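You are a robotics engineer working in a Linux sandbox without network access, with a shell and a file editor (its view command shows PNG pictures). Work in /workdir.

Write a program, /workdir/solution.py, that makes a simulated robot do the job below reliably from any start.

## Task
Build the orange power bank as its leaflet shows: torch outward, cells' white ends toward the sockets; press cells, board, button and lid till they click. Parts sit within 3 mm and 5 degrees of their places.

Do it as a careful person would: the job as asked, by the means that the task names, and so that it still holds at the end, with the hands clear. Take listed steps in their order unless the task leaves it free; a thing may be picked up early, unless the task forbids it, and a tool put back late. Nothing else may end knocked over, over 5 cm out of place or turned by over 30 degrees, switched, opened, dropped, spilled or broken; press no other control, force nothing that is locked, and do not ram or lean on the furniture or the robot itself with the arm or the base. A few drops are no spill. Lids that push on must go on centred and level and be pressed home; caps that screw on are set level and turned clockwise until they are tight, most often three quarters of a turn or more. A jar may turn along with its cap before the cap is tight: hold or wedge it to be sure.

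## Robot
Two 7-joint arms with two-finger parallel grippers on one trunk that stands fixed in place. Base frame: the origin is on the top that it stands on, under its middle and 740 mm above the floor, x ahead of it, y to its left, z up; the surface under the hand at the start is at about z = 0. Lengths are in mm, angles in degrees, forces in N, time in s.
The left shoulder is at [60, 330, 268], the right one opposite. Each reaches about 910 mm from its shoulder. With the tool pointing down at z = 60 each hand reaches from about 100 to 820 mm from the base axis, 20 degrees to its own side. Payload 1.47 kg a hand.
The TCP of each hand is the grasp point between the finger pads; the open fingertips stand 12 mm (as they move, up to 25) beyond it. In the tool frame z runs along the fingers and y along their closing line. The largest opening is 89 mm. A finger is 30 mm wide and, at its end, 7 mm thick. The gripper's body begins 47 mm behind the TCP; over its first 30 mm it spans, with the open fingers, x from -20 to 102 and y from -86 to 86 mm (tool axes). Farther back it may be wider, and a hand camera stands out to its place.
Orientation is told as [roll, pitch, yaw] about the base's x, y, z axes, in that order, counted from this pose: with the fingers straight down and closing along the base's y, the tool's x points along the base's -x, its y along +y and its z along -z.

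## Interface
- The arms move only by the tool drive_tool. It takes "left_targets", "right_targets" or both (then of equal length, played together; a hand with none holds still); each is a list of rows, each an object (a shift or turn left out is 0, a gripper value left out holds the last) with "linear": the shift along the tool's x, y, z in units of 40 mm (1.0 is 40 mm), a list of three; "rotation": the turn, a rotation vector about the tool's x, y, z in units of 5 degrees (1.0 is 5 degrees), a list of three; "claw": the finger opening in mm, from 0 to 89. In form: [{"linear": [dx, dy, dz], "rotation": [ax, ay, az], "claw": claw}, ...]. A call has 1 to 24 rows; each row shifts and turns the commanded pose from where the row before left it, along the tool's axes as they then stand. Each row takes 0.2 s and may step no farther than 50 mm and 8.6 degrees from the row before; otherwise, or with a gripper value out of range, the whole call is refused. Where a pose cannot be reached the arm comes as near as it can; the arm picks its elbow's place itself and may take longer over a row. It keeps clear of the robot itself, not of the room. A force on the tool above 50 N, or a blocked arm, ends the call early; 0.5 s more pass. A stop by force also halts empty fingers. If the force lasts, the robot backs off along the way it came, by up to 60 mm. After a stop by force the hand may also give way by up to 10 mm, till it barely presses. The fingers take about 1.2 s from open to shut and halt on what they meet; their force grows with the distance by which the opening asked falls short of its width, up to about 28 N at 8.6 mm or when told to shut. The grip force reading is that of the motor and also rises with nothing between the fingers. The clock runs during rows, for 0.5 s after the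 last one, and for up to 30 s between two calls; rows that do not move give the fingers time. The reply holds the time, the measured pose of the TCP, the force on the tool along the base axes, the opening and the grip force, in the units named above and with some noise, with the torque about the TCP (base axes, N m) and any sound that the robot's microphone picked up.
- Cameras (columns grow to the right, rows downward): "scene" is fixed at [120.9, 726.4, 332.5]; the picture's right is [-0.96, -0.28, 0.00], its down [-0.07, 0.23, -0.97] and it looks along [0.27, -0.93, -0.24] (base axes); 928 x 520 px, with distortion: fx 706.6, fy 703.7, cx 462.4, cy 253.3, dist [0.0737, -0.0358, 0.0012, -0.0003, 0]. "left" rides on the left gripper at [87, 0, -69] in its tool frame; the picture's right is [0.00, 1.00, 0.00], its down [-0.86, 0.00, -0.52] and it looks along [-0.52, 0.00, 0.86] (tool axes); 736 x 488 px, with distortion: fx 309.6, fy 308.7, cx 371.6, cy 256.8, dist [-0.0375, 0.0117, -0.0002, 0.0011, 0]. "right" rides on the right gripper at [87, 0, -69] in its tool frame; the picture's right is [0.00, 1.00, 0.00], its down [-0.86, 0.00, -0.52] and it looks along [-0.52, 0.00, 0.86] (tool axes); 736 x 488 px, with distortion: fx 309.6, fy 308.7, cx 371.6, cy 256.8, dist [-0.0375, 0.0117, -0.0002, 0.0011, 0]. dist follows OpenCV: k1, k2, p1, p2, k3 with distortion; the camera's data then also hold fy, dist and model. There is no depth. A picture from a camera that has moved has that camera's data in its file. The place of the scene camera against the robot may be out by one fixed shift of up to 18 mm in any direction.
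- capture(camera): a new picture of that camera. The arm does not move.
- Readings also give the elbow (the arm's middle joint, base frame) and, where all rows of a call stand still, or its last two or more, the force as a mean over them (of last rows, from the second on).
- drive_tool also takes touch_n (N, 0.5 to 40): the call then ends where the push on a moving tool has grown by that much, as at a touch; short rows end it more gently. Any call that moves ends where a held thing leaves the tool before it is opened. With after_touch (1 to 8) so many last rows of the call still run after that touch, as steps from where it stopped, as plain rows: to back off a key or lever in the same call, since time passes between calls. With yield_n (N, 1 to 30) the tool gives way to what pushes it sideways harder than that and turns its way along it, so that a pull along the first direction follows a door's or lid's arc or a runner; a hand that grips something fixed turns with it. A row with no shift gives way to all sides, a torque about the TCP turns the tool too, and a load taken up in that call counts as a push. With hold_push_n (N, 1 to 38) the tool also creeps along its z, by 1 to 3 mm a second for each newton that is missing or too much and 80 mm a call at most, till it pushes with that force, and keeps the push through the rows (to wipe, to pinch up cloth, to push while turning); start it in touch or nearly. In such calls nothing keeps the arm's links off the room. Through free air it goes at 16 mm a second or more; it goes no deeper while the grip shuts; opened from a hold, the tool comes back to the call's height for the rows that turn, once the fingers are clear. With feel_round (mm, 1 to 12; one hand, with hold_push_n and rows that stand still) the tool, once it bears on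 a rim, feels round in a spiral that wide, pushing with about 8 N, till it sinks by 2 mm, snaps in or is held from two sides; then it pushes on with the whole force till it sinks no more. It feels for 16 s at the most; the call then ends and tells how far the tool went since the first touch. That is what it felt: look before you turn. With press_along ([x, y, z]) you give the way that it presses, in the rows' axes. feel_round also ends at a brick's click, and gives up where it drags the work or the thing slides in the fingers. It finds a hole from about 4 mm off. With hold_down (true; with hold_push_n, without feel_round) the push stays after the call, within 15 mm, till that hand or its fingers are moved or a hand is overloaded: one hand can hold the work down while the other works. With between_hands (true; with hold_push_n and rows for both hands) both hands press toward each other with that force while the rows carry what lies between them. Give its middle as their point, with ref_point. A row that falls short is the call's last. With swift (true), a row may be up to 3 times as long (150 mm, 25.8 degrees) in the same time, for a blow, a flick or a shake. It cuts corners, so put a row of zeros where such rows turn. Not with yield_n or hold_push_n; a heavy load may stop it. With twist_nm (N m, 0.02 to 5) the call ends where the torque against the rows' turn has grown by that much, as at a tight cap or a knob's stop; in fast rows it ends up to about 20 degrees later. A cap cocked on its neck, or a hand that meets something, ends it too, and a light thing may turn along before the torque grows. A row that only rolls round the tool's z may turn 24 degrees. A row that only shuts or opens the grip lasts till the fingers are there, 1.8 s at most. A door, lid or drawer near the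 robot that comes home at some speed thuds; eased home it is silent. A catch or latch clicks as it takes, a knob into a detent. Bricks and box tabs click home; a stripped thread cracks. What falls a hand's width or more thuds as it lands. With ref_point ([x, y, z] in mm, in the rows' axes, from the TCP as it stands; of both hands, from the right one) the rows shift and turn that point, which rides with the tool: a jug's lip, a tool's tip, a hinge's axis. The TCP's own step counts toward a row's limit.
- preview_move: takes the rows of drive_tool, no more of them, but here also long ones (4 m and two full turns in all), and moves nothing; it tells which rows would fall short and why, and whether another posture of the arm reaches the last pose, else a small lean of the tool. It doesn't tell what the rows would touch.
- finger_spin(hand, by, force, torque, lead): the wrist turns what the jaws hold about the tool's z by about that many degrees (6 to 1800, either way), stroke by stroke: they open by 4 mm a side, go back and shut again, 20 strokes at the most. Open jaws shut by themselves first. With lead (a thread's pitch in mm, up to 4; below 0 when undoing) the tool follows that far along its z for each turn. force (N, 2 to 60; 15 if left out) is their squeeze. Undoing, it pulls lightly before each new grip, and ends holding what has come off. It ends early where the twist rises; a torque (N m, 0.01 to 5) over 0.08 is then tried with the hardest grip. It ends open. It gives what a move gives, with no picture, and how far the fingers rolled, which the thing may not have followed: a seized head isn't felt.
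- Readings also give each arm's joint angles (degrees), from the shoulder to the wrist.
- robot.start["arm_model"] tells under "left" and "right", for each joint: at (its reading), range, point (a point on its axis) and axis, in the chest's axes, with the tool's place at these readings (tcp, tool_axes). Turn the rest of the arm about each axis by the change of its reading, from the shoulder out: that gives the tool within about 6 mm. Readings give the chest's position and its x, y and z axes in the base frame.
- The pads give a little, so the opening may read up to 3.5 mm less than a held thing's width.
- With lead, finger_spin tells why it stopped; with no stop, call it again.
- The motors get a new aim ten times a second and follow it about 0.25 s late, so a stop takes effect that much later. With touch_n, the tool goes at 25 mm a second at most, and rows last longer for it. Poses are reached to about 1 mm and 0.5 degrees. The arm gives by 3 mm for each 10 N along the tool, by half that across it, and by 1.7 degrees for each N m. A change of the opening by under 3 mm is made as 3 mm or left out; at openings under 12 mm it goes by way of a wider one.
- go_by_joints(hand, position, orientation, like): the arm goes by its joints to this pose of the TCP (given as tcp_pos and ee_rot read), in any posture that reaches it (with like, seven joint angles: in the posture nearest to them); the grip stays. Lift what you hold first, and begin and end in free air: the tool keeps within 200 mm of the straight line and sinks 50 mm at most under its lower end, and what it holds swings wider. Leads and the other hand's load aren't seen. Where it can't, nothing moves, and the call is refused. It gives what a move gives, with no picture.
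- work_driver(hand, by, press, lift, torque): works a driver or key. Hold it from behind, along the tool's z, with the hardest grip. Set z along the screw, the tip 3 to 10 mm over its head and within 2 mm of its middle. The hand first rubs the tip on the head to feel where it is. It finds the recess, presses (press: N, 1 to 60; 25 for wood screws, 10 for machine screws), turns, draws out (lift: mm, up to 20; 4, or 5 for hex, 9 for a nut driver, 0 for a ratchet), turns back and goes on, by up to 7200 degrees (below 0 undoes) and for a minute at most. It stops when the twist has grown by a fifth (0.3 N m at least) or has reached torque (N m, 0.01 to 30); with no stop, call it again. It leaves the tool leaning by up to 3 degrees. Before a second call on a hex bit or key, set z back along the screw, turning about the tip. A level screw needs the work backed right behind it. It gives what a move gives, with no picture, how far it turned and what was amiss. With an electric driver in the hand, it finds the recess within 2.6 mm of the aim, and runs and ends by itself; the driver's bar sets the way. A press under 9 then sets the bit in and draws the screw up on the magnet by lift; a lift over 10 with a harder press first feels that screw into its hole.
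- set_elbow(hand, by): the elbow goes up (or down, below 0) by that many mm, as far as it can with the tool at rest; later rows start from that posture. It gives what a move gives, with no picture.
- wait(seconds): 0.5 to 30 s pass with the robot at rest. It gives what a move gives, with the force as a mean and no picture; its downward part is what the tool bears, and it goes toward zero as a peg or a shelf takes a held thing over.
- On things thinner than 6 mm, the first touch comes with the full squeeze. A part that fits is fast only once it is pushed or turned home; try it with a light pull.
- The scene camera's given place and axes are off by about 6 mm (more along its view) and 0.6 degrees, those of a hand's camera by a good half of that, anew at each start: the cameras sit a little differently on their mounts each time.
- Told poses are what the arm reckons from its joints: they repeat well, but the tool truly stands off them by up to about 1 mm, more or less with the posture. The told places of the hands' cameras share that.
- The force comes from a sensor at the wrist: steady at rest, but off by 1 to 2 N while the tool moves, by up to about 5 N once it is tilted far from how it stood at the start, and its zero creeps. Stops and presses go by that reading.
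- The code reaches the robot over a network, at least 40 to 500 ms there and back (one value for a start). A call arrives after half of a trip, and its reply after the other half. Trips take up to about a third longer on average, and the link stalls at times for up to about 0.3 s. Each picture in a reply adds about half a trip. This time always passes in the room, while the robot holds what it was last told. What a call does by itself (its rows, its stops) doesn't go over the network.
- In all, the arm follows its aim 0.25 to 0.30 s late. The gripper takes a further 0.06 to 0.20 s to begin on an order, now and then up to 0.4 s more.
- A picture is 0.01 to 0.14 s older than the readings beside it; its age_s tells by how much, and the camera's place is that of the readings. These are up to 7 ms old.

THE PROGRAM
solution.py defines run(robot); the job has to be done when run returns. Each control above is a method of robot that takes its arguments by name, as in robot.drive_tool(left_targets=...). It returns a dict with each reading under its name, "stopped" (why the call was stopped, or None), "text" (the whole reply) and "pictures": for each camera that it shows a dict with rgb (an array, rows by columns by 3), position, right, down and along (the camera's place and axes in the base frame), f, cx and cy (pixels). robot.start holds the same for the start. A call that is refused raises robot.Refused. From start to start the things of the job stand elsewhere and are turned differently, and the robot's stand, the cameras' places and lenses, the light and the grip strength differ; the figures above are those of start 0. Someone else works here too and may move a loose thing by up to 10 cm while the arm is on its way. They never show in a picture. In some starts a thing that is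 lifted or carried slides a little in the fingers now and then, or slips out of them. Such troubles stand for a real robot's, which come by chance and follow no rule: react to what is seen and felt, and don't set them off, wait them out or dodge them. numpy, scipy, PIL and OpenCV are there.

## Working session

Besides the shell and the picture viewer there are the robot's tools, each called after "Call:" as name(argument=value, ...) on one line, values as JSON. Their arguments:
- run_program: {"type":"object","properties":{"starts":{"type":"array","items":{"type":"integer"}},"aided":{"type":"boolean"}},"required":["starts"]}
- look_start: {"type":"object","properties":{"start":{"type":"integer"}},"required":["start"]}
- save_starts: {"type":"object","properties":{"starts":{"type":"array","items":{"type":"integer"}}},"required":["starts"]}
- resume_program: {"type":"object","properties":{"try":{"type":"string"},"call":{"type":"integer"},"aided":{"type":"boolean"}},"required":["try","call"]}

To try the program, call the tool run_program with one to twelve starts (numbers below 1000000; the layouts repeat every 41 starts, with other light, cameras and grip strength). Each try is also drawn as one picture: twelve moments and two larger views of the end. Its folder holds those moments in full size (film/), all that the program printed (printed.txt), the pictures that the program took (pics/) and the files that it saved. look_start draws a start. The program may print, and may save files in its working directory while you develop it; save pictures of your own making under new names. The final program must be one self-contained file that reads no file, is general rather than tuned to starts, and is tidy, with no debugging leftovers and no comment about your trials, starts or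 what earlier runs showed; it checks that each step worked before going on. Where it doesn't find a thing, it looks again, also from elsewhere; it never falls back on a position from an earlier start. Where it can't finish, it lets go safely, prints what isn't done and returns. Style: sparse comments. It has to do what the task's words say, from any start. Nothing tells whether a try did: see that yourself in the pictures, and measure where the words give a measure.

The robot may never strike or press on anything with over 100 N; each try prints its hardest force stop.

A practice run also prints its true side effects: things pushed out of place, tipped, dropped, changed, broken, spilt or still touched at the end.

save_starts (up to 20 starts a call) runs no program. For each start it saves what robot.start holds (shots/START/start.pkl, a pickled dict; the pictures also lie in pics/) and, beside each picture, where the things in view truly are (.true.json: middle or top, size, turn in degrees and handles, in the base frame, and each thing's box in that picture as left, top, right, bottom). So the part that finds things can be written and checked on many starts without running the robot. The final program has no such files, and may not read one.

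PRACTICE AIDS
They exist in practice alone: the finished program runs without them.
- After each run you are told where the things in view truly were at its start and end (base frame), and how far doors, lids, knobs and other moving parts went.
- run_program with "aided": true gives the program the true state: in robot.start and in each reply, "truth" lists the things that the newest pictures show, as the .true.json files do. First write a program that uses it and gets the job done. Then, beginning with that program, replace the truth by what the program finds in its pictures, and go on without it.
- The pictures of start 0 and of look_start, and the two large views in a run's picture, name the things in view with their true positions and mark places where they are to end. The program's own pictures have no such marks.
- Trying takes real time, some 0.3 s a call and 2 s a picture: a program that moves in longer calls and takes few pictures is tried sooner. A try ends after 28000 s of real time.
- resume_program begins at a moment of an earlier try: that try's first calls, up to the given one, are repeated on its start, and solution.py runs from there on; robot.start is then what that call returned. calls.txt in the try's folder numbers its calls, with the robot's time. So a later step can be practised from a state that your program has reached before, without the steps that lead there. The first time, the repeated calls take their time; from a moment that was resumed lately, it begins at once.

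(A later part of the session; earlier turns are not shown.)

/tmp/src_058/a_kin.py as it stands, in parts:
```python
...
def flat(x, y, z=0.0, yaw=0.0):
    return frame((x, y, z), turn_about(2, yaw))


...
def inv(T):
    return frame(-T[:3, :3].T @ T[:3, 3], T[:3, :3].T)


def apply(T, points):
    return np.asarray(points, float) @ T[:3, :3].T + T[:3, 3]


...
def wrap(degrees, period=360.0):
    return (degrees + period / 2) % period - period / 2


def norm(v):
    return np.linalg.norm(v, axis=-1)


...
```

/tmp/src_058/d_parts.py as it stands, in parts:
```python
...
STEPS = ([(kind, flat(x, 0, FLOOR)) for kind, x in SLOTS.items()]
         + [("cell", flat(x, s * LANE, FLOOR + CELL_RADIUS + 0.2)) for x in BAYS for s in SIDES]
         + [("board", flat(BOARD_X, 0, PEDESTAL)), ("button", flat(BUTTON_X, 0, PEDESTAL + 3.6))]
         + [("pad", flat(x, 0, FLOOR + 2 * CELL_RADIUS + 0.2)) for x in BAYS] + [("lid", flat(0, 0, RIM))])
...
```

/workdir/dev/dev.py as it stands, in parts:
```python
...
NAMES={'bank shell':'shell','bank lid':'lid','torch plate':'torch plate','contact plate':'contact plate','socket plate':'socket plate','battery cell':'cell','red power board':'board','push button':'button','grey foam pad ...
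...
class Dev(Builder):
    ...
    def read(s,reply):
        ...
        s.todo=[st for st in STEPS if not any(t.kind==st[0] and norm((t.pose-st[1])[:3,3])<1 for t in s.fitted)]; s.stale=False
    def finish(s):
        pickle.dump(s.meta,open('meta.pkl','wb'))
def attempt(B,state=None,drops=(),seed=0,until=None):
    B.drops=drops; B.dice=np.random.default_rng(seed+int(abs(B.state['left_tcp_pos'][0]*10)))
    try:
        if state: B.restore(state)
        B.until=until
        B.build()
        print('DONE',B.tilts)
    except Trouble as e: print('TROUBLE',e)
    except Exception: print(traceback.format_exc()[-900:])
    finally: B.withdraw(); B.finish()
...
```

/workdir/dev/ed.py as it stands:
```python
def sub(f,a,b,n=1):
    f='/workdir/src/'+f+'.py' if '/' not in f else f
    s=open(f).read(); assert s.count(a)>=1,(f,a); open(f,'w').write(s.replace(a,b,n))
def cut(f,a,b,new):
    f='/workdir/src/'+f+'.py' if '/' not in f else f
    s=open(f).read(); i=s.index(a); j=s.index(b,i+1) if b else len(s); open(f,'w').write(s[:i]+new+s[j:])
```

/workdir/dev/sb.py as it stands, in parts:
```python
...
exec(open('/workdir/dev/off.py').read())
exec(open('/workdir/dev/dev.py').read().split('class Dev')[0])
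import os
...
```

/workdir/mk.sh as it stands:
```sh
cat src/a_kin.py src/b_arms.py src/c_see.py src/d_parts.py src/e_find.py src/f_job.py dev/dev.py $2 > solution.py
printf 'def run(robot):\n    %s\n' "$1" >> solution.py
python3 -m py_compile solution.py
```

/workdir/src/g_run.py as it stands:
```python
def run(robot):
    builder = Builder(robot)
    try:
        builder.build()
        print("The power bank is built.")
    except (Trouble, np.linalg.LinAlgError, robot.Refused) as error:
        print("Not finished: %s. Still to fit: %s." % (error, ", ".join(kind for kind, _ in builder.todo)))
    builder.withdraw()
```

Call:
resume_program(try="057_start125", call=556, aided=true)

```text
start 125: the program ran to its end; ended at 1381 s after 260 calls; force stops 0; side effects: none; picture: runs/068_start125/film.png
truly, at the start (base frame, mm): orange bank shell middle [125.0, -162.0, 6.0], turned -100.0 degrees; white torch plate middle [257.0, -269.0, 15.0], turned -96.0 degrees; blue contact plate middle [253.0, -307.0, 15.0], turned -96.0 degrees; black socket plate middle [249.0, -345.0, 15.0], turned -96.0 degrees; grey foam pad middle [359.0, -370.0, 15.0], turned -95.0 degrees; grey foam pad middle [421.0, -376.0, 15.0], turned -95.0 degrees; green battery cell middle [419.0, -67.0, 9.0], turned 85.0 degrees; green battery cell middle [155.0, 92.0, 9.0], turned -54.0 degrees; green battery cell middle [248.0, -189.0, 9.0], turned 109.0 degrees; green battery cell middle [308.0, -117.0, 9.0], turned -85.0 degrees; red power board middle [435.0, -191.0, 17.0], turned -71.0 degrees; yellow push button middle [371.0, -277.0, 7.0], turned -64.0 degrees; orange bank lid middle [453.0, 148.0, 7.0], turned 15.0 degrees; leaflet middle [619.0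, -130.0, 133.0], turned -90.0 degrees; foam pad rest middle [390.0, -373.0, 7.0], turned -95.0 degrees; power board rest middle [435.0, -190.0, 7.0], turned -71.0 degrees
truly, at the end (base frame, mm): orange bank shell middle [142.0, -148.0, 6.0], turned -87.0 degrees; white torch plate middle [137.0, -58.0, 14.0], turned -87.0 degrees; red power board middle [146.0, -219.0, 14.0], turned -86.0 degrees; yellow push button middle [146.0, -211.0, 21.0], turned -129.0 degrees; orange bank lid middle [142.0, -148.0, 20.0], turned -87.0 degrees; leaflet middle [619.0, 450.0, 133.0], turned -90.0 degrees
```

Call:
resume_program(try="059_start136", call=459, aided=true)

```text
start 136: the program ran to its end; ended at 1186 s after 254 calls; force stops 0; side effects: none; picture: runs/069_start136/film.png
truly, at the start (base frame, mm): orange bank shell middle [309.0, -130.0, 6.0], turned -84.0 degrees; white torch plate middle [256.0, -257.0, 15.0], turned -89.0 degrees; blue contact plate middle [256.0, -295.0, 15.0], turned -89.0 degrees; black socket plate middle [257.0, -333.0, 15.0], turned -89.0 degrees; grey foam pad middle [413.0, -298.0, 15.0], turned -88.0 degrees; grey foam pad middle [475.0, -295.0, 15.0], turned -88.0 degrees; green battery cell middle [169.0, -139.0, 9.0], turned -113.0 degrees; green battery cell middle [165.0, -217.0, 9.0], turned -26.0 degrees; green battery cell middle [99.0, 48.0, 9.0], turned 109.0 degrees; green battery cell middle [470.0, -32.0, 9.0], turned -89.0 degrees; red power board middle [331.0, -306.0, 17.0], turned -86.0 degrees; yellow push button middle [303.0, -379.0, 7.0], turned -65.0 degrees; orange bank lid middle [402.0, -137.0, 7.0], turned -96.0 degrees; grey plate rest middle [256.0, -295.0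, 5.0], turned -89.0 degrees; power board rest middle [331.0, -305.0, 7.0], turned -86.0 degrees; leaflet middle [619.0, -111.0, 133.0], turned -89.0 degrees
truly, at the end (base frame, mm): orange bank shell middle [312.0, -135.0, 6.0], turned -84.0 degrees; orange bank lid middle [312.0, -135.0, 20.0], turned -84.0 degrees; purple back cover middle [325.0, 450.0, 35.0], turned -90.0 degrees; leaflet middle [619.0, 450.0, 133.0], turned -90.0 degrees; clamped phone middle [329.0, 450.0, 19.0], turned -90.0 degrees; red scrap tray middle [380.0, 605.0, 10.0], turned -90.0 degrees; port board rest middle [265.0, 585.0, 7.0], turned -90.0 degrees
```

```bash
cd /workdir && for r in runs/06[89]_*; do echo $r; grep -E '^>>' $r/log.txt | grep -B1 -E 'TIPPED|ROCKED' | grep -v '^--' | cut -c1-130 ; done
```

```text
runs/068_start125
>> #91 TRUE [142.0, -147.0, 6.0] 0  to +1.2 +0.2 z14 t6 co +0.8 +0.1 z14 t0 so +0.8 +0.6 z14 t0 li +0.0 +0.0 z20 t0
>> #91 TIPPED {'torch plate': 7, 'contact plate': 0, 'socket plate': 1}
>> #104 TRUE [142.0, -147.0, 6.0] 0  to +0.3 +0.3 z14 t0 co +0.8 +0.1 z14 t0 so -0.2 +0.7 z14 t0 li +0.0 +0.0 z20 t0
>> #104 ROCKED {'torch plate': 0, 'contact plate': 0, 'socket plate': 0}
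>> #122 TRUE [142.0, -147.0, 6.0] 0  to -0.7 +0.4 z14 t0 co -0.2 +0.2 z14 t0 so -1.2 +0.8 z14 t8 li +0.0 +0.0 z20 t0
>> #122 TIPPED {'torch plate': 2, 'contact plate': 0, 'socket plate': 10}
>> #136 TRUE [142.0, -147.0, 6.0] 0  to -0.7 +0.4 z14 t0 co -0.2 +0.2 z14 t0 so -0.3 -0.3 z14 t0 li +0.0 +0.0 z20 t0
>> #136 ROCKED {'torch plate': 2, 'contact plate': 0, 'socket plate': 0}
>> #154 TRUE [142.0, -147.0, 6.0] 0  to -0.7 -1.2 z14 t0 co +0.8 -0.2 z14 t0 so -0.3 +0.3 z14 t0 li +0.0 +0.0 z20 t0
>> #154 TIPPED {'torch plate': 2, 'contact plate': 0, 'socket plate': 2}
>> #167 TRUE [142.0, -148.0, 6.0] 0  to -0.7 -0.2 z14 t0 co -0.2 -0.1 z14 t0 so -0.3 +1.3 z14 t0 li +0.0 +0.0 z20 t0
>> #167 ROCKED {'torch plate': 2, 'contact plate': 0, 'socket plate': 2}
>> #184 TRUE [142.0, -148.0, 6.0] 0  to -0.7 -0.2 z14 t0 co -0.2 -0.1 z14 t0 so -1.3 +1.3 z14 t8 li +0.0 +0.0 z20 t0
>> #184 TIPPED {'torch plate': 2, 'contact plate': 0, 'socket plate': 10}
>> #198 TRUE [142.0, -148.0, 6.0] 0  to -0.7 -0.2 z14 t0 co +0.8 -0.2 z14 t0 so +0.7 +1.2 z14 t0 li +0.0 +0.0 z20 t0
>> #198 ROCKED {'torch plate': 2, 'contact plate': 0, 'socket plate': 0}
>> #215 TRUE [142.0, -148.0, 6.0] 0  to -0.7 -0.2 z14 t0 co -0.2 -0.1 z14 t0 so -0.3 +1.3 z14 t0 li +0.0 +0.0 z20 t0
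>> #215 TIPPED {'torch plate': 1, 'contact plate': 0, 'socket plate': 2}
>> #228 TRUE [142.0, -148.0, 6.0] 0  to -0.7 -0.2 z14 t0 co +0.8 -0.2 z14 t0 so +0.7 +1.2 z14 t0 li +0.0 +0.0 z20 t0
>> #228 ROCKED {'torch plate': 0, 'contact plate': 0, 'socket plate': 2}
>> #245 TRUE [142.0, -149.0, 6.0] 0  to -0.7 -0.2 z14 t0 co -0.2 -0.1 z14 t0 so -1.3 +0.3 z14 t8 li +0.0 +0.0 z20 t0
>> #245 TIPPED {'torch plate': 1, 'contact plate': 0, 'socket plate': 9}
>> #258 TRUE [142.0, -148.0, 6.0] 0  to +0.3 -0.3 z14 t0 co +0.8 -0.2 z14 t0 so +0.7 +1.2 z14 t0 li +0.0 +0.0 z20 t0
>> #258 ROCKED {'torch plate': 1, 'contact plate': 0, 'socket plate': 0}
runs/069_start136
>> #84 TRUE [308.0, -133.0, 6.0] 0  to -0.2 +0.1 z14 t0 co +0.7 -0.0 z14 t0 so +0.1 -1.0 z14 t0 li +0.0 +0.0 z20 t0
>> #84 TIPPED {'torch plate': 2, 'socket plate': 1, 'contact plate': 0}
>> #97 TRUE [308.0, -133.0, 6.0] 0  to -0.1 +1.0 z14 t0 co -0.3 +0.1 z14 t0 so +0.2 -0.1 z14 t0 li +0.0 +0.0 z20 t0
>> #97 ROCKED {'torch plate': 2, 'socket plate': 1, 'contact plate': 0}
>> #115 TRUE [308.0, -133.0, 6.0] 0  to -0.1 +1.0 z14 t0 co +0.7 -0.0 z14 t0 so -0.9 -0.9 z14 t8 li +0.0 +0.0 z20 t0
>> #115 TIPPED {'torch plate': 1, 'socket plate': 9, 'contact plate': 0}
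>> #128 TRUE [308.0, -133.0, 6.0] 0  to +0.9 -0.6 z14 t0 co +0.8 +0.7 z14 t0 so +1.2 +1.4 z14 t0 li +0.0 +0.0 z20 t0
>> #128 ROCKED {'torch plate': 0, 'socket plate': 0, 'contact plate': 0}
>> #145 TRUE [309.0, -133.0, 6.0] 0  to -0.1 -0.5 z14 t0 co +0.7 -0.3 z14 t0 so +0.1 +0.5 z14 t0 li +0.0 +0.0 z20 t0
>> #145 TIPPED {'torch plate': 1, 'socket plate': 1, 'contact plate': 0}
>> #158 TRUE [309.0, -133.0, 6.0] 0  to -0.1 -0.5 z14 t0 co +0.7 -0.3 z14 t0 so +0.1 +0.5 z14 t0 li +0.0 +0.0 z20 t0
>> #158 ROCKED {'torch plate': 1, 'socket plate': 0, 'contact plate': 0}
>> #175 TRUE [310.0, -133.0, 6.0] 0  to -0.1 -0.5 z14 t0 co +0.7 -0.3 z14 t0 so -0.9 +0.6 z14 t8 li +0.0 +0.0 z20 t0
>> #175 TIPPED {'torch plate': 1, 'socket plate': 9, 'contact plate': 0}
>> #188 TRUE [311.0, -134.0, 6.0] 0  to -0.1 -0.5 z14 t0 co -0.3 -0.2 z14 t0 so -0.0 -0.5 z14 t0 li +0.0 +0.0 z20 t0
>> #188 ROCKED {'torch plate': 1, 'socket plate': 0, 'contact plate': 0}
>> #206 TRUE [311.0, -134.0, 6.0] 0  to -0.1 -0.5 z14 t0 co +0.7 -0.3 z14 t0 so -0.0 -0.5 z14 t0 li +0.0 +0.0 z20 t0
>> #206 TIPPED {'torch plate': 1, 'socket plate': 1, 'contact plate': 0}
>> #220 TRUE [311.0, -134.0, 6.0] 0  to -0.1 -0.5 z14 t0 co +0.7 -0.3 z14 t0 so +0.1 +0.5 z14 t0 li +0.0 +0.0 z20 t0
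>> #220 ROCKED {'torch plate': 0, 'socket plate': 0, 'contact plate': 0}
>> #238 TRUE [312.0, -134.0, 6.0] 0  to -0.1 -0.5 z14 t0 co +0.7 -0.3 z14 t0 so -0.9 +0.6 z14 t8 li +0.0 +0.0 z20 t0
>> #238 TIPPED {'torch plate': 2, 'socket plate': 10, 'contact plate': 0}
>> #252 TRUE [312.0, -135.0, 6.0] 0  to -0.1 -0.5 z14 t0 co +0.7 -0.3 z14 t0 so +0.1 +0.5 z14 t0 li -0.0 +0.0 z20 t0
>> #252 ROCKED {'torch plate': 2, 'socket plate': 0, 'contact plate': 0}
```

```bash
cd /workdir && grep -E '^>>.*(TRUE|TIPPED|ROCKED)' runs/068_start125/log.txt | awk '{n=substr($2,2)+0} n>80&&n<140' | sed -E 's/\[[^]]*\]//; s/ [+-][0-9.]+ [+-][0-9.]+ z[0-9]+//g' | uniq -f3 | cut -c1-100
```

```text
>> #81 TRUE  8  to t9 co t16 so t17 li t8
>> #82 TRUE  10  to t11 co t18 so t19 li t10
>> #83 TRUE  2  to t2 co t10 so t11 li t2
>> #84 TRUE  0  to t0 co t8 so t9 li t0
>> #85 TRUE  8  to t15 co t10 so t9 li t8
>> #86 TRUE  10  to t16 co t11 so t11 li t10
>> #87 TRUE  1  to t8 co t1 so t1 li t1
>> #88 TRUE  0  to t7 co t0 so t0 li t0
>> #89 TRUE  0  to t6 co t0 so t0 li t0
>> #91 TIPPED {'torch plate': 7, 'contact plate': 0, 'socket plate': 1}
>> #93 TRUE  0  to t6 co t0 so t0 li t0
>> #97 TRUE  0  to t0 co t0 so t0 li t0
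>> #98 TRUE  4  to t4 co t4 so t4 li t4
>> #99 TRUE  0  to t0 co t0 so t0 li t0
>> #100 TRUE  4  to t4 co t4 so t4 li t4
>> #101 TRUE  0  to t0 co t0 so t0 li t0
>> #104 ROCKED {'torch plate': 0, 'contact plate': 0, 'socket plate': 0}
>> #105 TRUE  0  to t0 co t0 so t0 li t0
>> #112 TRUE  8  to t15 co t10 so t9 li t8
>> #113 TRUE  10  to t16 co t12 so t11 li t10
>> #114 TRUE  2  to t9 co t2 so t2 li t2
>> #115 TRUE  0  to t0 co t0 so t0 li t0
>> #116 TRUE  8  to t9 co t15 so t17 li t8
>> #117 TRUE  10  to t11 co t17 so t19 li t10
>> #118 TRUE  2  to t2 co t9 so t11 li t2
>> #119 TRUE  0  to t0 co t7 so t10 li t0
>> #120 TRUE  0  to t0 co t0 so t8 li t0
>> #122 TIPPED {'torch plate': 2, 'contact plate': 0, 'socket plate': 10}
>> #123 TRUE  0  to t0 co t0 so t8 li t0
>> #129 TRUE  0  to t0 co t0 so t9 li t0
>> #130 TRUE  3  to t3 co t3 so t13 li t3
>> #131 TRUE  0  to t0 co t0 so t9 li t0
>> #132 TRUE  4  to t4 co t4 so t4 li t4
>> #133 TRUE  0  to t0 co t0 so t0 li t0
>> #136 ROCKED {'torch plate': 2, 'contact plate': 0, 'socket plate': 0}
>> #137 TRUE  0  to t0 co t0 so t0 li t0
```

```bash
cd /workdir && python3 - <<'E'
exec(open('/workdir/dev/ed.py').read())
sub('g_run','''        print("Not finished: %s. Still to fit: %s." % (error, ", ".join(kind for kind, _ in builder.todo)))''','''        left = ["fit the " + kind for kind, _ in builder.todo] + ["settle the plates"]
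        print("Not finished: %s. Still to do: %s." % (error, ", ".join(left)))''')
p='/workdir/dev/dev.py'; s=open(p).read()
s=s.replace("        print('DONE',B.tilts)","        print('DONE',B.final())")
s=s.replace("    def finish(s):","""    def final(s):
        T=s.state.get('truth',[]); sh=[t for t in T if 'bank shell' in t['name']]
        if not sh: return 'no truth'
        S=flat(*sh[0]['centre'][:2],0,sh[0]['yaw']); out=[]
        for kind,seat in STEPS:
            c=[t for t in T if any(n in t['name'] and v==kind for n,v in NAMES.items()) and norm(apply(inv(S@seat),t['centre'])[:2])<10]
            out.append(kind[:2]+(' %.1f/%.0f'%(norm(apply(inv(S@seat),c[0]['centre'])[:2]),max(abs(wrap(c[0]['yaw']-sh[0]['yaw'],{'pad':180,'button':1,'contact plate':180,'socket plate':180}.get(kind,360))),c[0]['tilt']*(kind!='cell'))) if c else ' ?'))
        return ' '.join(out)
    def finish(s):""")
open(p,'w').write(s)
E
sh mk.sh 'attempt(Dev(robot))'
```

```text
(no output)
```

Call:
run_program(starts=[169,170,171,172,173,174,175,176,177,178], aided=true)

```text
start 169: the program ran to its end; ended at 793 s after 573 calls; force stops 0; side effects: none; picture: runs/070_start169/film.png
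truly, at the start (base frame, mm): orange bank shell middle [280.0, -376.0, 6.0], turned 149.0 degrees; white torch plate middle [246.0, -536.0, 15.0], turned -90.0 degrees; blue contact plate middle [246.0, -574.0, 15.0], turned -90.0 degrees; black socket plate middle [246.0, -612.0, 15.0], turned -90.0 degrees; grey foam pad middle [317.0, -684.0, 15.0], turned -87.0 degrees; grey foam pad middle [379.0, -682.0, 15.0], turned -87.0 degrees; green battery cell middle [141.0, -572.0, 9.0], turned -28.0 degrees; green battery cell middle [162.0, -245.0, 9.0], turned 4.0 degrees; green battery cell middle [456.0, -259.0, 9.0], turned 26.0 degrees; green battery cell middle [290.0, -152.0, 9.0], turned -151.0 degrees; red power board middle [335.0, -545.0, 17.0], turned -86.0 degrees; yellow push button middle [258.0, -658.0, 7.0], turned -84.0 degrees; orange bank lid middle [440.0, -470.0, 7.0], turned 81.0 degrees; leaflet middle [619.0, 150.0, 133.0], turned -90.0 degrees; grey plate rest middle [246.0, -574.0, 5.0], turned -90.0 degrees; purple back cover middle [325.0, 150.0, 35.0], turned -90.0 degrees
truly, at the end (base frame, mm): orange bank shell middle [277.0, -373.0, 6.0], turned 149.0 degrees; white torch plate middle [355.0, -419.0, 14.0], turned 149.0 degrees; blue contact plate middle [291.0, -381.0, 14.0], turned 149.0 degrees; black socket plate middle [200.0, -326.0, 14.0], turned 149.0 degrees; grey foam pad middle [261.0, -364.0, 23.0], turned -31.0 degrees; green battery cell middle [255.0, -372.0, 12.0], turned 149.0 degrees; green battery cell middle [267.0, -353.0, 12.0], turned 149.0 degrees; green battery cell middle [329.0, -391.0, 12.0], turned 149.0 degrees; green battery cell middle [317.0, -410.0, 12.0], turned 149.0 degrees; yellow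 push button middle [223.0, -340.0, 21.0], turned -149.0 degrees; orange bank lid middle [277.0, -373.0, 20.0], turned 149.0 degrees; red scrap tray middle [380.0, 305.0, 10.0], turned -90.0 degrees; port board rest middle [265.0, 285.0, 7.0], turned -90.0 degrees
DONE to 0.8/0 co 0.8/0 so 0.7/0 ce 0.8/0 ce 0.3/0 ce 1.0/0 ce 0.7/0 bo 0.4/1 bu 0.5/0 pa 2.6/0 pa 1.2/0 li 0.0/0

start 170: the program ran to its end; ended at 2848 s after 1103 calls; force stops 0; side effects: pb cell3 on the floor; picture: runs/070_start170/film.png
truly, at the start (base frame, mm): orange bank shell middle [203.0, -122.0, 6.0], turned -138.0 degrees; white torch plate middle [252.0, -306.0, 15.0], turned -107.0 degrees; blue contact plate middle [241.0, -343.0, 15.0], turned -107.0 degrees; black socket plate middle [231.0, -379.0, 15.0], turned -107.0 degrees; grey foam pad middle [421.0, -204.0, 15.0], turned -94.0 degrees; grey foam pad middle [483.0, -208.0, 15.0], turned -94.0 degrees; green battery cell middle [335.0, 186.0, 9.0], turned -166.0 degrees; green battery cell middle [296.0, 121.0, 9.0], turned -111.0 degrees; green battery cell middle [370.0, 103.0, 11.0], turned -97.0 degrees; green battery cell middle [142.0, 78.0, 9.0], turned -132.0 degrees; red power board middle [344.0, -237.0, 17.0], turned -97.0 degrees; yellow push button middle [336.0, -367.0, 7.0], turned 28.0 degrees; orange bank lid middle [441.0, 65.0, 7.0], turned -93.0 degrees; power board rest middle [344.0, -236.0, 7.0], turned -97.0 degrees; foam pad rest middle [452.0, -206.0, 7.0], turned -94.0 degrees; grey plate rest middle [241.0, -343.0, 5.0], turned -107.0 degrees
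truly, at the end (base frame, mm): orange bank shell middle [203.0, -120.0, 6.0], turned -137.0 degrees; white torch plate middle [269.0, -58.0, 14.0], turned -137.0 degrees; blue contact plate middle [216.0, -109.0, 14.0], turned -136.0 degrees; black socket plate middle [137.0, -183.0, 14.0], turned -137.0 degrees; grey foam pad middle [421.0, -204.0, 15.0], turned -94.0 degrees; grey foam pad middle [483.0, -208.0, 15.0], turned -94.0 degrees; green battery cell middle [182.0, -125.0, 12.0], turned -137.0 degrees; green battery cell middle [250.0, -92.0, 12.0], turned -137.0 degrees; green battery cell middle [234.0, -76.0, 12.0], turned -137.0 degrees; red power board middle [344.0, -237.0, 17.0], turned -97.0 degrees; yellow push button middle [336.0, -367.0, 7.0], turned 28.0 degrees; orange bank lid middle [441.0, 65.0, 7.0], turned -93.0 degrees; purple back cover middle [325.0, 450.0, 35.0], turned -90.0 degrees; leaflet middle [619.0, 450.0, 133.0], turned -90.0 degrees; clamped phone middle [329.0, 450.0, 19.0], turned -90.0 degrees; red scrap tray middle [380.0, 605.0, 10.0], turned -90.0 degrees
TROUBLE no cell is to be seen

start 171: the program ran to its end; ended at 856 s after 558 calls; force stops 1, the hardest at 50 N; side effects: none; picture: runs/070_start171/film.png
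truly, at the start (base frame, mm): orange bank shell middle [177.0, -87.0, 6.0], turned 9.0 degrees; white torch plate middle [200.0, -253.0, 15.0], turned -76.0 degrees; blue contact plate middle [209.0, -290.0, 15.0], turned -76.0 degrees; black socket plate middle [217.0, -327.0, 15.0], turned -76.0 degrees; grey foam pad middle [381.0, -363.0, 15.0], turned -93.0 degrees; grey foam pad middle [443.0, -366.0, 15.0], turned -93.0 degrees; green battery cell middle [203.0, -176.0, 9.0], turned -133.0 degrees; green battery cell middle [316.0, -62.0, 9.0], turned -95.0 degrees; green battery cell middle [161.0, 40.0, 9.0], turned 17.0 degrees; green battery cell middle [337.0, -174.0, 9.0], turned 107.0 degrees; red power board middle [328.0, -259.0, 17.0], turned -93.0 degrees; yellow push button middle [313.0, -331.0, 7.0], turned 133.0 degrees; orange bank lid middle [440.0, -85.0, 7.0], turned 84.0 degrees; leaflet middle [617.0, -101.0, 133.0], turned -92.0 degrees; grey plate rest middle [209.0, -290.0, 5.0], turned -76.0 degrees; power board rest middle [328.0, -258.0, 7.0], turned -93.0 degrees
truly, at the end (base frame, mm): orange bank shell middle [177.0, -83.0, 6.0], turned 9.0 degrees; white torch plate middle [87.0, -97.0, 14.0], turned 9.0 degrees; blue contact plate middle [160.0, -85.0, 14.0], turned 9.0 degrees; black socket plate middle [266.0, -68.0, 14.0], turned 9.0 degrees; grey foam pad middle [125.0, -91.0, 23.0], turned -171.0 degrees; green battery cell middle [194.0, -69.0, 12.0], turned 9.0 degrees; green battery cell middle [122.0, -80.0, 12.0], turned 9.0 degrees; green battery cell middle [197.0, -91.0, 12.0], turned 9.0 degrees; green battery cell middle [126.0, -102.0, 12.0], turned 9.0 degrees; red power board middle [247.0, -72.0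, 14.0], turned 10.0 degrees; yellow push button middle [239.0, -73.0, 21.0], turned 35.0 degrees; orange bank lid middle [177.0, -83.0, 20.0], turned 9.0 degrees; leaflet middle [619.0, 450.0, 133.0], turned -90.0 degrees
DONE to 0.7/0 co 0.7/0 so 0.9/0 ce 0.4/0 ce 0.9/0 ce 1.0/0 ce 0.5/0 bo 0.7/1 bu 0.3/0 pa 0.5/0 pa 1.0/0 li 0.0/0

start 172: the program ran to its end; ended at 1138 s after 686 calls; force stops 0; side effects: none; picture: runs/070_start172/film.png
truly, at the start (base frame, mm): orange bank shell middle [285.0, 93.0, 6.0], turned -180.0 degrees; white torch plate middle [183.0, -359.0, 15.0], turned -86.0 degrees; blue contact plate middle [186.0, -397.0, 15.0], turned -86.0 degrees; black socket plate middle [188.0, -435.0, 15.0], turned -86.0 degrees; grey foam pad middle [326.0, -493.0, 15.0], turned -85.0 degrees; grey foam pad middle [388.0, -487.0, 15.0], turned -85.0 degrees; green battery cell middle [253.0, -154.0, 9.0], turned -128.0 degrees; green battery cell middle [289.0, -217.0, 9.0], turned 169.0 degrees; green battery cell middle [453.0, -105.0, 9.0], turned 87.0 degrees; green battery cell middle [372.0, -192.0, 9.0], turned -19.0 degrees; red power board middle [396.0, -379.0, 17.0], turned -89.0 degrees; yellow push button middle [232.0, -224.0, 7.0], turned -120.0 degrees; orange bank lid middle [368.0, -290.0, 7.0], turned 173.0 degrees; foam pad rest middle [357.0, -490.0, 7.0], turned -85.0 degrees; power board rest middle [396.0, -379.0, 7.0], turned -89.0 degrees; leaflet middle [616.0, -236.0, 133.0], turned -90.0 degrees
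truly, at the end (base frame, mm): orange bank shell middle [284.0, 92.0, 6.0], turned -180.0 degrees; white torch plate middle [375.0, 92.0, 14.0], turned -179.0 degrees; blue contact plate middle [301.0, 92.0, 14.0], turned -180.0 degrees; black socket plate middle [194.0, 91.0, 14.0], turned -179.0 degrees; green battery cell middle [337.0, 81.0, 12.0], turned -180.0 degrees; green battery cell middle [265.0, 103.0, 12.0], turned -180.0 degrees; green battery cell middle [337.0, 103.0, 12.0], turned -180.0 degrees; green battery cell middle [265.0, 80.0, 12.0], turned -180.0 degrees; red power board middle [213.0, 91.0, 14.0], turned -178.0 degrees; yellow push button middle [221.0, 91.0, 21.0], turned -73.0 degrees; orange bank lid middle [284.0, 92.0, 20.0], turned -180.0 degrees; red scrap tray middle [380.0, 505.0, 10.0], turned -90.0 degrees; purple back cover middle [325.0, 350.0, 35.0], turned -90.0 degrees; leaflet middle [619.0, 350.0, 133.0], turned -90.0 degrees; clamped phone middle [329.0, 350.0, 19.0], turned -90.0 degrees
DONE to 0.6/1 co 0.2/0 so 1.1/1 ce 0.1/0 ce 0.1/0 ce 0.5/0 ce 1.0/0 bo 1.2/2 bu 1.0/0 pa 0.9/1 pa 0.4/1 li 0.0/0

start 173: the program ran to its end; ended at 929 s after 593 calls; force stops 0; side effects: none; picture: runs/070_start173/film.png
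truly, at the start (base frame, mm): orange bank shell middle [143.0, -123.0, 6.0], turned 152.0 degrees; white torch plate middle [174.0, -253.0, 15.0], turned -96.0 degrees; blue contact plate middle [170.0, -291.0, 15.0], turned -96.0 degrees; black socket plate middle [166.0, -329.0, 15.0], turned -96.0 degrees; grey foam pad middle [367.0, -303.0, 15.0], turned -86.0 degrees; grey foam pad middle [428.0, -298.0, 15.0], turned -86.0 degrees; green battery cell middle [218.0, 59.0, 13.0], turned -75.0 degrees; green battery cell middle [383.0, 82.0, 9.0], turned 22.0 degrees; green battery cell middle [289.0, 148.0, 9.0], turned -151.0 degrees; green battery cell middle [120.0, 114.0, 9.0], turned 7.0 degrees; red power board middle [259.0, -244.0, 17.0], turned -74.0 degrees; yellow push button middle [284.0, -67.0, 7.0], turned 21.0 degrees; orange bank lid middle [389.0, -119.0, 7.0], turned -94.0 degrees; leaflet middle [568.0, -130.0, 133.0], turned -91.0 degrees; foam pad rest middle [398.0, -301.0, 7.0], turned -86.0 degrees; power board rest middle [259.0, -243.0, 7.0], turned -74.0 degrees
truly, at the end (base frame, mm): orange bank shell middle [138.0, -117.0, 6.0], turned 152.0 degrees; yellow push button middle [83.0, -88.0, 21.0], turned -94.0 degrees; orange bank lid middle [138.0, -117.0, 20.0], turned 152.0 degrees; leaflet middle [569.0, 450.0, 133.0], turned -90.0 degrees
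DONE to 0.5/0 co 0.2/0 so 0.5/0 ce 0.9/0 ce 1.4/0 ce 1.3/0 ce 0.5/0 bo 0.6/1 bu 0.9/0 pa 1.6/0 pa 1.1/0 li 0.0/0

start 174: the program ran to its end; ended at 749 s after 523 calls; force stops 0; side effects: none; picture: runs/070_start174/film.png
truly, at the start (base frame, mm): orange bank shell middle [277.0, -170.0, 6.0], turned 0.0 degrees; white torch plate middle [169.0, -250.0, 15.0], turned -63.0 degrees; blue contact plate middle [186.0, -284.0, 15.0], turned -63.0 degrees; black socket plate middle [203.0, -318.0, 15.0], turned -63.0 degrees; grey foam pad middle [411.0, -303.0, 15.0], turned -93.0 degrees; grey foam pad middle [473.0, -306.0, 15.0], turned -93.0 degrees; green battery cell middle [476.0, -74.0, 9.0], turned 108.0 degrees; green battery cell middle [219.0, 137.0, 9.0], turned 78.0 degrees; green battery cell middle [335.0, 158.0, 9.0], turned 86.0 degrees; green battery cell middle [149.0, 2.0, 9.0], turned 143.0 degrees; red power board middle [299.0, -256.0, 17.0], turned -120.0 degrees; yellow push button middle [370.0, -219.0, 7.0], turned 8.0 degrees; orange bank lid middle [415.0, -120.0, 7.0], turned -90.0 degrees; leaflet middle [619.0, -130.0, 133.0], turned -90.0 degrees; power board rest middle [300.0, -255.0, 7.0], turned -120.0 degrees; grey plate rest middle [186.0, -284.0, 5.0], turned -63.0 degrees
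truly, at the end (base frame, mm): orange bank shell middle [277.0, -168.0, 6.0], turned -1.0 degrees; red power board middle [348.0, -169.0, 14.0], turned 0.0 degrees; yellow push button middle [340.0, -169.0, 21.0], turned 103.0 degrees; orange bank lid middle [277.0, -168.0, 20.0], turned -1.0 degrees; leaflet middle [619.0, 450.0, 133.0], turned -90.0 degrees
DONE to 0.8/0 co 0.3/0 so 0.7/0 ce 0.8/0 ce 0.2/0 ce 0.5/0 ce 0.7/0 bo 0.6/1 bu 0.1/0 pa 1.0/0 pa 0.6/1 li 0.0/0

start 175: the program ran to its end; ended at 943 s after 556 calls; force stops 0; side effects: none; picture: runs/070_start175/film.png
truly, at the start (base frame, mm): orange bank shell middle [339.0, -119.0, 6.0], turned -96.0 degrees; white torch plate middle [203.0, -244.0, 15.0], turned -88.0 degrees; blue contact plate middle [204.0, -282.0, 15.0], turned -88.0 degrees; black socket plate middle [205.0, -320.0, 15.0], turned -88.0 degrees; grey foam pad middle [335.0, -361.0, 15.0], turned -98.0 degrees; grey foam pad middle [397.0, -369.0, 15.0], turned -98.0 degrees; green battery cell middle [232.0, -131.0, 9.0], turned -149.0 degrees; green battery cell middle [158.0, 24.0, 11.0], turned -140.0 degrees; green battery cell middle [255.0, -189.0, 9.0], turned 168.0 degrees; green battery cell middle [467.0, 86.0, 9.0], turned 86.0 degrees; red power board middle [350.0, -273.0, 17.0], turned -78.0 degrees; yellow push button middle [64.0, -243.0, 7.0], turned 11.0 degrees; orange bank lid middle [443.0, -162.0, 7.0], turned -97.0 degrees; foam pad rest middle [366.0, -365.0, 7.0], turned -98.0 degrees; power board rest middle [350.0, -272.0, 7.0], turned -78.0 degrees; leaflet middle [625.0, -142.0, 133.0], turned -90.0 degrees
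truly, at the end (base frame, mm): orange bank shell middle [338.0, -122.0, 6.0], turned -97.0 degrees; white torch plate middle [349.0, -32.0, 14.0], turned -97.0 degrees; blue contact plate middle [340.0, -105.0, 14.0], turned -97.0 degrees; black socket plate middle [327.0, -212.0, 14.0], turned -97.0 degrees; grey foam pad middle [344.0, -70.0, 23.0], turned 83.0 degrees; green battery cell middle [355.0, -71.0, 12.0], turned -97.0 degrees; green battery cell middle [347.0, -143.0, 12.0], turned -97.0 degrees; green battery cell middle [333.0, -68.0, 12.0], turned -97.0 degrees; green battery cell middle [325.0, -140.0, 12.0], turned -97.0 degrees; red power board middle [330.0, -193.0, 14.0], turned -96.0 degrees; yellow push button middle [330.0, -185.0, 21.0], turned 168.0 degrees; orange bank lid middle [338.0, -122.0, 20.0], turned -97.0 degrees; purple back cover middle [325.0, 450.0, 35.0], turned -90.0 degrees; leaflet middle [619.0, 450.0, 133.0], turned -90.0 degrees; clamped phone middle [329.0, 450.0, 19.0], turned -90.0 degrees
DONE to 0.2/0 co 0.3/0 so 0.2/0 ce 0.4/0 ce 0.6/0 ce 0.4/0 ce 0.5/0 bo 0.7/1 bu 0.5/0 pa 0.8/0 pa 0.5/0 li 0.0/0

start 176: the program ran to its end; ended at 770 s after 524 calls; force stops 0; side effects: none; picture: runs/070_start176/film.png
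truly, at the start (base frame, mm): orange bank shell middle [254.0, -65.0, 6.0], turned 2.0 degrees; white torch plate middle [237.0, -203.0, 15.0], turned -97.0 degrees; blue contact plate middle [232.0, -241.0, 15.0], turned -97.0 degrees; black socket plate middle [228.0, -279.0, 15.0], turned -97.0 degrees; grey foam pad middle [283.0, -380.0, 15.0], turned -76.0 degrees; grey foam pad middle [343.0, -365.0, 15.0], turned -76.0 degrees; green battery cell middle [356.0, 30.0, 9.0], turned 159.0 degrees; green battery cell middle [320.0, -155.0, 9.0], turned 46.0 degrees; green battery cell middle [61.0, 100.0, 9.0], turned -124.0 degrees; green battery cell middle [476.0, -101.0, 9.0], turned 113.0 degrees; red power board middle [344.0, -251.0, 17.0], turned -85.0 degrees; yellow push button middle [453.0, -265.0, 7.0], turned -56.0 degrees; orange bank lid middle [407.0, -105.0, 7.0], turned -92.0 degrees; leaflet middle [610.0, -120.0, 133.0], turned -90.0 degrees; foam pad rest middle [313.0, -373.0, 7.0], turned -76.0 degrees; power board rest middle [344.0, -251.0, 7.0], turned -85.0 degrees
truly, at the end (base frame, mm): orange bank shell middle [258.0, -62.0, 6.0], turned 2.0 degrees; red power board middle [329.0, -60.0, 14.0], turned 3.0 degrees; yellow push button middle [321.0, -60.0, 21.0], turned -167.0 degrees; orange bank lid middle [258.0, -62.0, 20.0], turned 1.0 degrees; purple back cover middle [325.0, 450.0, 35.0], turned -90.0 degrees; leaflet middle [619.0, 450.0, 133.0], turned -90.0 degrees; clamped phone middle [329.0, 450.0, 19.0], turned -90.0 degrees
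DONE to 1.3/1 co 0.6/0 so 1.3/1 ce 1.0/0 ce 0.9/0 ce 1.0/1 ce 0.2/1 bo 0.7/1 bu 0.2/0 pa 0.9/1 pa 0.5/0 li 0.0/1

start 177: the program ran to its end; ended at 938 s after 665 calls; force stops 0; side effects: none; picture: runs/070_start177/film.png
truly, at the start (base frame, mm): orange bank shell middle [309.0, -130.0, 6.0], turned -84.0 degrees; white torch plate middle [256.0, -257.0, 15.0], turned -89.0 degrees; blue contact plate middle [256.0, -295.0, 15.0], turned -89.0 degrees; black socket plate middle [257.0, -333.0, 15.0], turned -89.0 degrees; grey foam pad middle [413.0, -298.0, 15.0], turned -88.0 degrees; grey foam pad middle [475.0, -295.0, 15.0], turned -88.0 degrees; green battery cell middle [169.0, -139.0, 9.0], turned -113.0 degrees; green battery cell middle [165.0, -217.0, 9.0], turned -26.0 degrees; green battery cell middle [470.0, -32.0, 9.0], turned -89.0 degrees; red power board middle [331.0, -306.0, 17.0], turned -86.0 degrees; yellow push button middle [303.0, -379.0, 7.0], turned -65.0 degrees; orange bank lid middle [402.0, -137.0, 7.0], turned -96.0 degrees; foam pad rest middle [444.0, -297.0, 7.0], turned -88.0 degrees; power board rest middle [331.0, -305.0, 7.0], turned -86.0 degrees; leaflet middle [619.0, -111.0, 133.0], turned -89.0 degrees; grey plate rest middle [256.0, -295.0, 5.0], turned -89.0 degrees
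truly, at the end (base frame, mm): orange bank shell middle [308.0, -135.0, 6.0], turned -83.0 degrees; white torch plate middle [298.0, -45.0, 14.0], turned -83.0 degrees; blue contact plate middle [307.0, -118.0, 14.0], turned -83.0 degrees; black socket plate middle [319.0, -225.0, 14.0], turned -83.0 degrees; grey foam pad middle [303.0, -82.0, 23.0], turned -84.0 degrees; grey foam pad middle [311.0, -155.0, 23.0], turned -83.0 degrees; green battery cell middle [291.0, -83.0, 12.0], turned -83.0 degrees; green battery cell middle [300.0, -155.0, 12.0], turned -83.0 degrees; green battery cell middle [322.0, -152.0, 12.0], turned -84.0 degrees; green battery cell middle [313.0, -80.0, 12.0], turned -83.0 degrees; red power board middle [317.0, -205.0, 14.0], turned -82.0 degrees; yellow push button middle [316.0, -197.0, 21.0], turned -139.0 degrees; orange bank lid middle [308.0, -135.0, 20.0], turned -83.0 degrees; leaflet middle [619.0, 450.0, 133.0], turned -90.0 degrees
DONE to 1.0/0 co 1.1/0 so 0.2/0 ce 0.9/0 ce 1.1/0 ce 0.9/0 ce 1.1/1 bo 1.1/1 bu 0.7/0 pa 1.5/1 pa 0.9/0 li 0.0/0

start 178: the program ran to its end; ended at 1054 s after 606 calls; force stops 0; side effects: none; picture: runs/070_start178/film.png
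truly, at the start (base frame, mm): orange bank shell middle [302.0, -113.0, 6.0], turned -81.0 degrees; white torch plate middle [275.0, -258.0, 15.0], turned -92.0 degrees; blue contact plate middle [274.0, -296.0, 15.0], turned -92.0 degrees; black socket plate middle [273.0, -334.0, 15.0], turned -92.0 degrees; grey foam pad middle [410.0, -319.0, 15.0], turned -91.0 degrees; grey foam pad middle [472.0, -320.0, 15.0], turned -91.0 degrees; green battery cell middle [121.0, 38.0, 9.0], turned -146.0 degrees; green battery cell middle [443.0, -26.0, 9.0], turned 30.0 degrees; green battery cell middle [456.0, -162.0, 9.0], turned -53.0 degrees; green battery cell middle [130.0, -151.0, 9.0], turned 63.0 degrees; red power board middle [345.0, -281.0, 17.0], turned -90.0 degrees; yellow push button middle [236.0, -187.0, 7.0], turned 153.0 degrees; orange bank lid middle [313.0, 144.0, 7.0], turned -7.0 degrees; leaflet middle [611.0, -168.0, 133.0], turned -90.0 degrees; foam pad rest middle [441.0, -319.0, 7.0], turned -91.0 degrees; power board rest middle [345.0, -280.0, 7.0], turned -90.0 degrees
truly, at the end (base frame, mm): orange bank shell middle [301.0, -114.0, 6.0], turned -82.0 degrees; white torch plate middle [289.0, -24.0, 14.0], turned -82.0 degrees; blue contact plate middle [299.0, -98.0, 14.0], turned -82.0 degrees; grey foam pad middle [294.0, -61.0, 23.0], turned 97.0 degrees; green battery cell middle [315.0, -131.0, 12.0], turned -82.0 degrees; green battery cell middle [305.0, -60.0, 12.0], turned -82.0 degrees; green battery cell middle [283.0, -63.0, 12.0], turned -82.0 degrees; green battery cell middle [293.0, -134.0, 12.0], turned -82.0 degrees; yellow push button middle [310.0, -176.0, 21.0], turned -89.0 degrees; orange bank lid middle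 [301.0, -114.0, 20.0], turned -82.0 degrees; purple back cover middle [325.0, 450.0, 35.0], turned -90.0 degrees; leaflet middle [619.0, 450.0, 133.0], turned -90.0 degrees; clamped phone middle [329.0, 450.0, 19.0], turned -90.0 degrees; red scrap tray middle [380.0, 605.0, 10.0], turned -90.0 degrees; port board rest middle [265.0, 585.0, 7.0], turned -90.0 degrees
DONE to 0.7/0 co 0.7/0 so 0.6/0 ce 0.4/0 ce 0.4/0 ce 0.9/0 ce 0.8/0 bo 0.1/1 bu 0.5/0 pa 0.6/1 pa 0.4/0 li 0.0/0
```

```bash
cd /workdir; grep -E '^(>>|ODD)' runs/070_start170/log.txt | grep -v -E "would fall short|TRUE|paint|way |lens" | awk '/STEP 3/{f=1} f' | cut -c1-150 | head -90
```

```text
>> #316 ==== STEP 3 cell real 803s
>> #316 plan cell left cost 49 price 0 [369.92 105.14] lift 1.5
>> #324 sight cell [ 1.54  0.04 -0.17 -0.   -2.19 -0.31] 0.77 | true-fit [ 0.2 -0.6  0.2] -1 tilt 4
>> #327 shut cell [-0.65  0.38 -0.54 -0.09  0.09  0.01] (17.9, 20.7, array([0.1, 0.1, 0.4])) 
>> #334 load cell [-0.17  0.01 -0.02  0.   -1.04 -0.  ] 0.94 | true-fit [-0.2 -0.6 -0. ] -0 tilt 2
>> #334 shell  [ 0.12 -0.46 -0.06  0.    0.   -0.11] 0.96 | true-fit [ 0.3 -0.9 -0.5] 0 tilt 0
>> #337 shell  [-0.16  0.28 -0.09 -0.   -0.01  0.  ] 0.95 | true-fit [ 0.  -0.8 -0.4] 0 tilt 0
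>> #341 down cell [-0.24  0.76 -1.95 -0.2   0.   -0.1 ] 1.0 
>> #347 shell  [ 0.14 -3.24  0.16  0.   -0.    0.23] 0.96 | true-fit [ 0.3 -0.2 -0.5] -0 tilt 0
>> #347 check cell [-0.13  0.06 -0.32  0.   -0.25  0.1 ] 0.82 | true-fit [ 0.3 -1.   0.3] -0 tilt 0
>> #352 touch cell [-0.59  0.52  0.59  0.    0.    0.23] [-0.2 -0.5  0.6] 
>> #356 pressed cell [-0.76  1.45  0.69 -0.6  -0.    0.23] (array([-0.9,  0.9, 16.8]), True) 
>> #358 ==== STEP 4 cell real 867s
>> #358 plan cell left cost 95 price 0 [295.34 120.98] lift 5.5
>> #367 sight cell [-0.13  0.02 -1.42 -0.   -0.53 -0.1 ] 0.91 | true-fit [ 0.6 -0.1  0.9] 0 tilt 0
>> #370 shut cell [-0.23  0.21 -0.45  0.1   0.02  0.1 ] (17.9, 20.6, array([ 0.1, -0.4,  0.5])) 
>> #377 load cell [ 0.15 -0.    0.46  0.    0.94  0.  ] 0.84 | true-fit [0.3 0.  0.5] 0 tilt 15
>> #377 shell  [-0.27 -1.04  0.27 -0.01 -0.06  0.38] 0.95 | true-fit [-0.2 -1.1 -0.8] 0 tilt 0
>> #380 shell  [-0.04  0.11  0.09 -0.01 -0.07 -0.03] 0.93 | true-fit [-0.3 -1.  -0.9] 1 tilt 0
>> #382 down cell [-0.35 -1.1  -4.48 -0.1  -0.   -0.02] 5.0 
>> #388 shell  [-0.07  0.01 -0.17 -0.01 -0.05  0.01] 0.9 | true-fit [-0.4 -1.1 -0.7] 1 tilt 0
>> #388 check cell [ 0.16  0.3  -0.25  0.   -0.08  0.25] 0.94 | true-fit [-0.1 -1.4  0.1] 0 tilt 18
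>> #393 touch cell [-0.18  0.94  0.27  0.2   0.1   0.09] [-0.2  0.2  1.1] 
>> #393 pressed cell [-0.18  0.94  0.27  0.2   0.1   0.09] (array([-0.2,  0.2,  1.1]), True) 
>> #395 ==== STEP 5 cell real 928s
>> #395 plan cell left cost 59 price 0 [142.07  77.62] lift 1.5
>> #404 sight cell [-0.74 -1.21 -1.49 -0.   -0.1  -0.18] 0.89 | true-fit [ 0.3 -1.   0.6] 0 tilt 0
>> #407 shut cell [ 0.42 -0.11 -0.77 -0.1   0.2  -0.11] (17.9, 20.4, array([-0.1, -0.3,  0.3])) 
ODD #410 go_by_joints left ['stopped (left hand): the held thing left the tool; the commanded pose is now the measured one']
>> #410 again the cell slipped out of the fingers
ODD #411 wait None ['heard: thud, thud']
>> #429 stock 5 1 {'cell': 1}
>> #443 stock 9 1 {}
>> #443 plan cell left cost 69 price 0 [337.73 175.58] lift 1.5
>> #456 sight cell [ 0.43 -5.69 -0.84  0.   -2.2   2.07] 0.27 | true-fit [ -1.2   4.9 -12.9] 0 tilt 0
>> #456 again the cell is not where it was
>> #473 stock 5 1 {'cell': 1}
>> #487 stock 9 1 {'cell': 1}
>> #487 plan cell left cost 76 price 0 [334.61 186.3 ] lift 1.5
>> #500 sight cell [-0.36  0.13 -1.01  0.   -0.46 -0.27] 0.9 | true-fit [ 0.  -0.4  0.9] -0 tilt 0
>> #503 shut cell [-0.12 -0.07 -0.18 -0.2  -0.01  0.  ] (18.5, 20.5, array([ 0.1, -0.5,  0.5])) 
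>> #510 load cell [ 0.31  0.01  0.37  0.    0.84 -0.02] 0.79 | true-fit [-0.4 -0.3  0.8] 0 tilt 8
>> #510 shell  [-0.08  0.43  0.03 -0.01  0.01 -0.19] 0.95 | true-fit [ 0.4  0.  -0.4] 0 tilt 0
>> #513 shell  [-0.02 -0.04  0.2  -0.02 -0.04  0.04] 0.93 | true-fit [ 0.4 -0.  -0.6] 0 tilt 0
>> #515 down cell [-0.26 -0.13 -1.81 -0.1   0.1   0.04] 1.5 
>> #521 shell  [-0.28 -0.27  0.09 -0.02  0.04 -0.01] 0.96 | true-fit [ 0.4 -0.4 -0.6] 0 tilt 0
>> #521 check cell [ 0.67 -0.76 -0.63  0.    0.09  0.32] 0.81 | true-fit [ 0.2 -1.   0.5] -0 tilt 18
>> #526 touch cell [-0.41 -0.08  0.71 -0.1   0.1   0.03] [ 0.5 -0.3  0.7] 
>> #531 pressed cell [-0.24  1.48  1.01 -0.6  -0.1   0.03] (array([ 0. ,  4.3, 22.3]), True) 
>> #533 ==== STEP 6 cell real 1296s
>> #533 again no cell is to be seen
>> #549 stock 5 1 {'cell': 1}
>> #563 stock 9 1 {'cell': 1}
>> #563 again no cell is to be seen
>> #580 stock 5 1 {'cell': 1}
>> #594 stock 9 1 {'cell': 1}
>> #594 again no cell is to be seen
>> #611 stock 5 1 {'cell': 1}
>> #625 stock 9 1 {'cell': 1}
>> #625 again no cell is to be seen
>> #642 stock 5 1 {'cell': 1}
>> #656 stock 9 1 {'cell': 1}
>> #656 again no cell is to be seen
>> #673 stock 5 1 {'cell': 1}
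>> #687 stock 9 1 {'cell': 1}
>> #687 again no cell is to be seen
>> #704 stock 5 1 {'cell': 1}
>> #718 stock 9 1 {'cell': 1}
>> #718 again no cell is to be seen
>> #735 stock 5 1 {'cell': 1}
>> #749 stock 9 1 {'cell': 1}
>> #749 again no cell is to be seen
>> #766 stock 5 1 {'cell': 1}
>> #780 stock 9 1 {'cell': 1}
>> #780 again no cell is to be seen
>> #797 stock 5 1 {'cell': 1}
>> #811 stock 9 1 {'cell': 1}
>> #811 again no cell is to be seen
>> #828 stock 5 1 {'cell': 1}
>> #842 stock 9 1 {'cell': 1}
>> #842 again no cell is to be seen
>> #859 stock 5 1 {'cell': 1}
>> #873 stock 9 1 {'cell': 1}
>> #873 again no cell is to be seen
>> #890 stock 5 1 {'cell': 1}
>> #904 stock 9 1 {'cell': 1}
>> #904 again no cell is to be seen
>> #921 stock 5 1 {'cell': 1}
>> #935 stock 9 1 {'cell': 1}
>> #935 again no cell is to be seen
```

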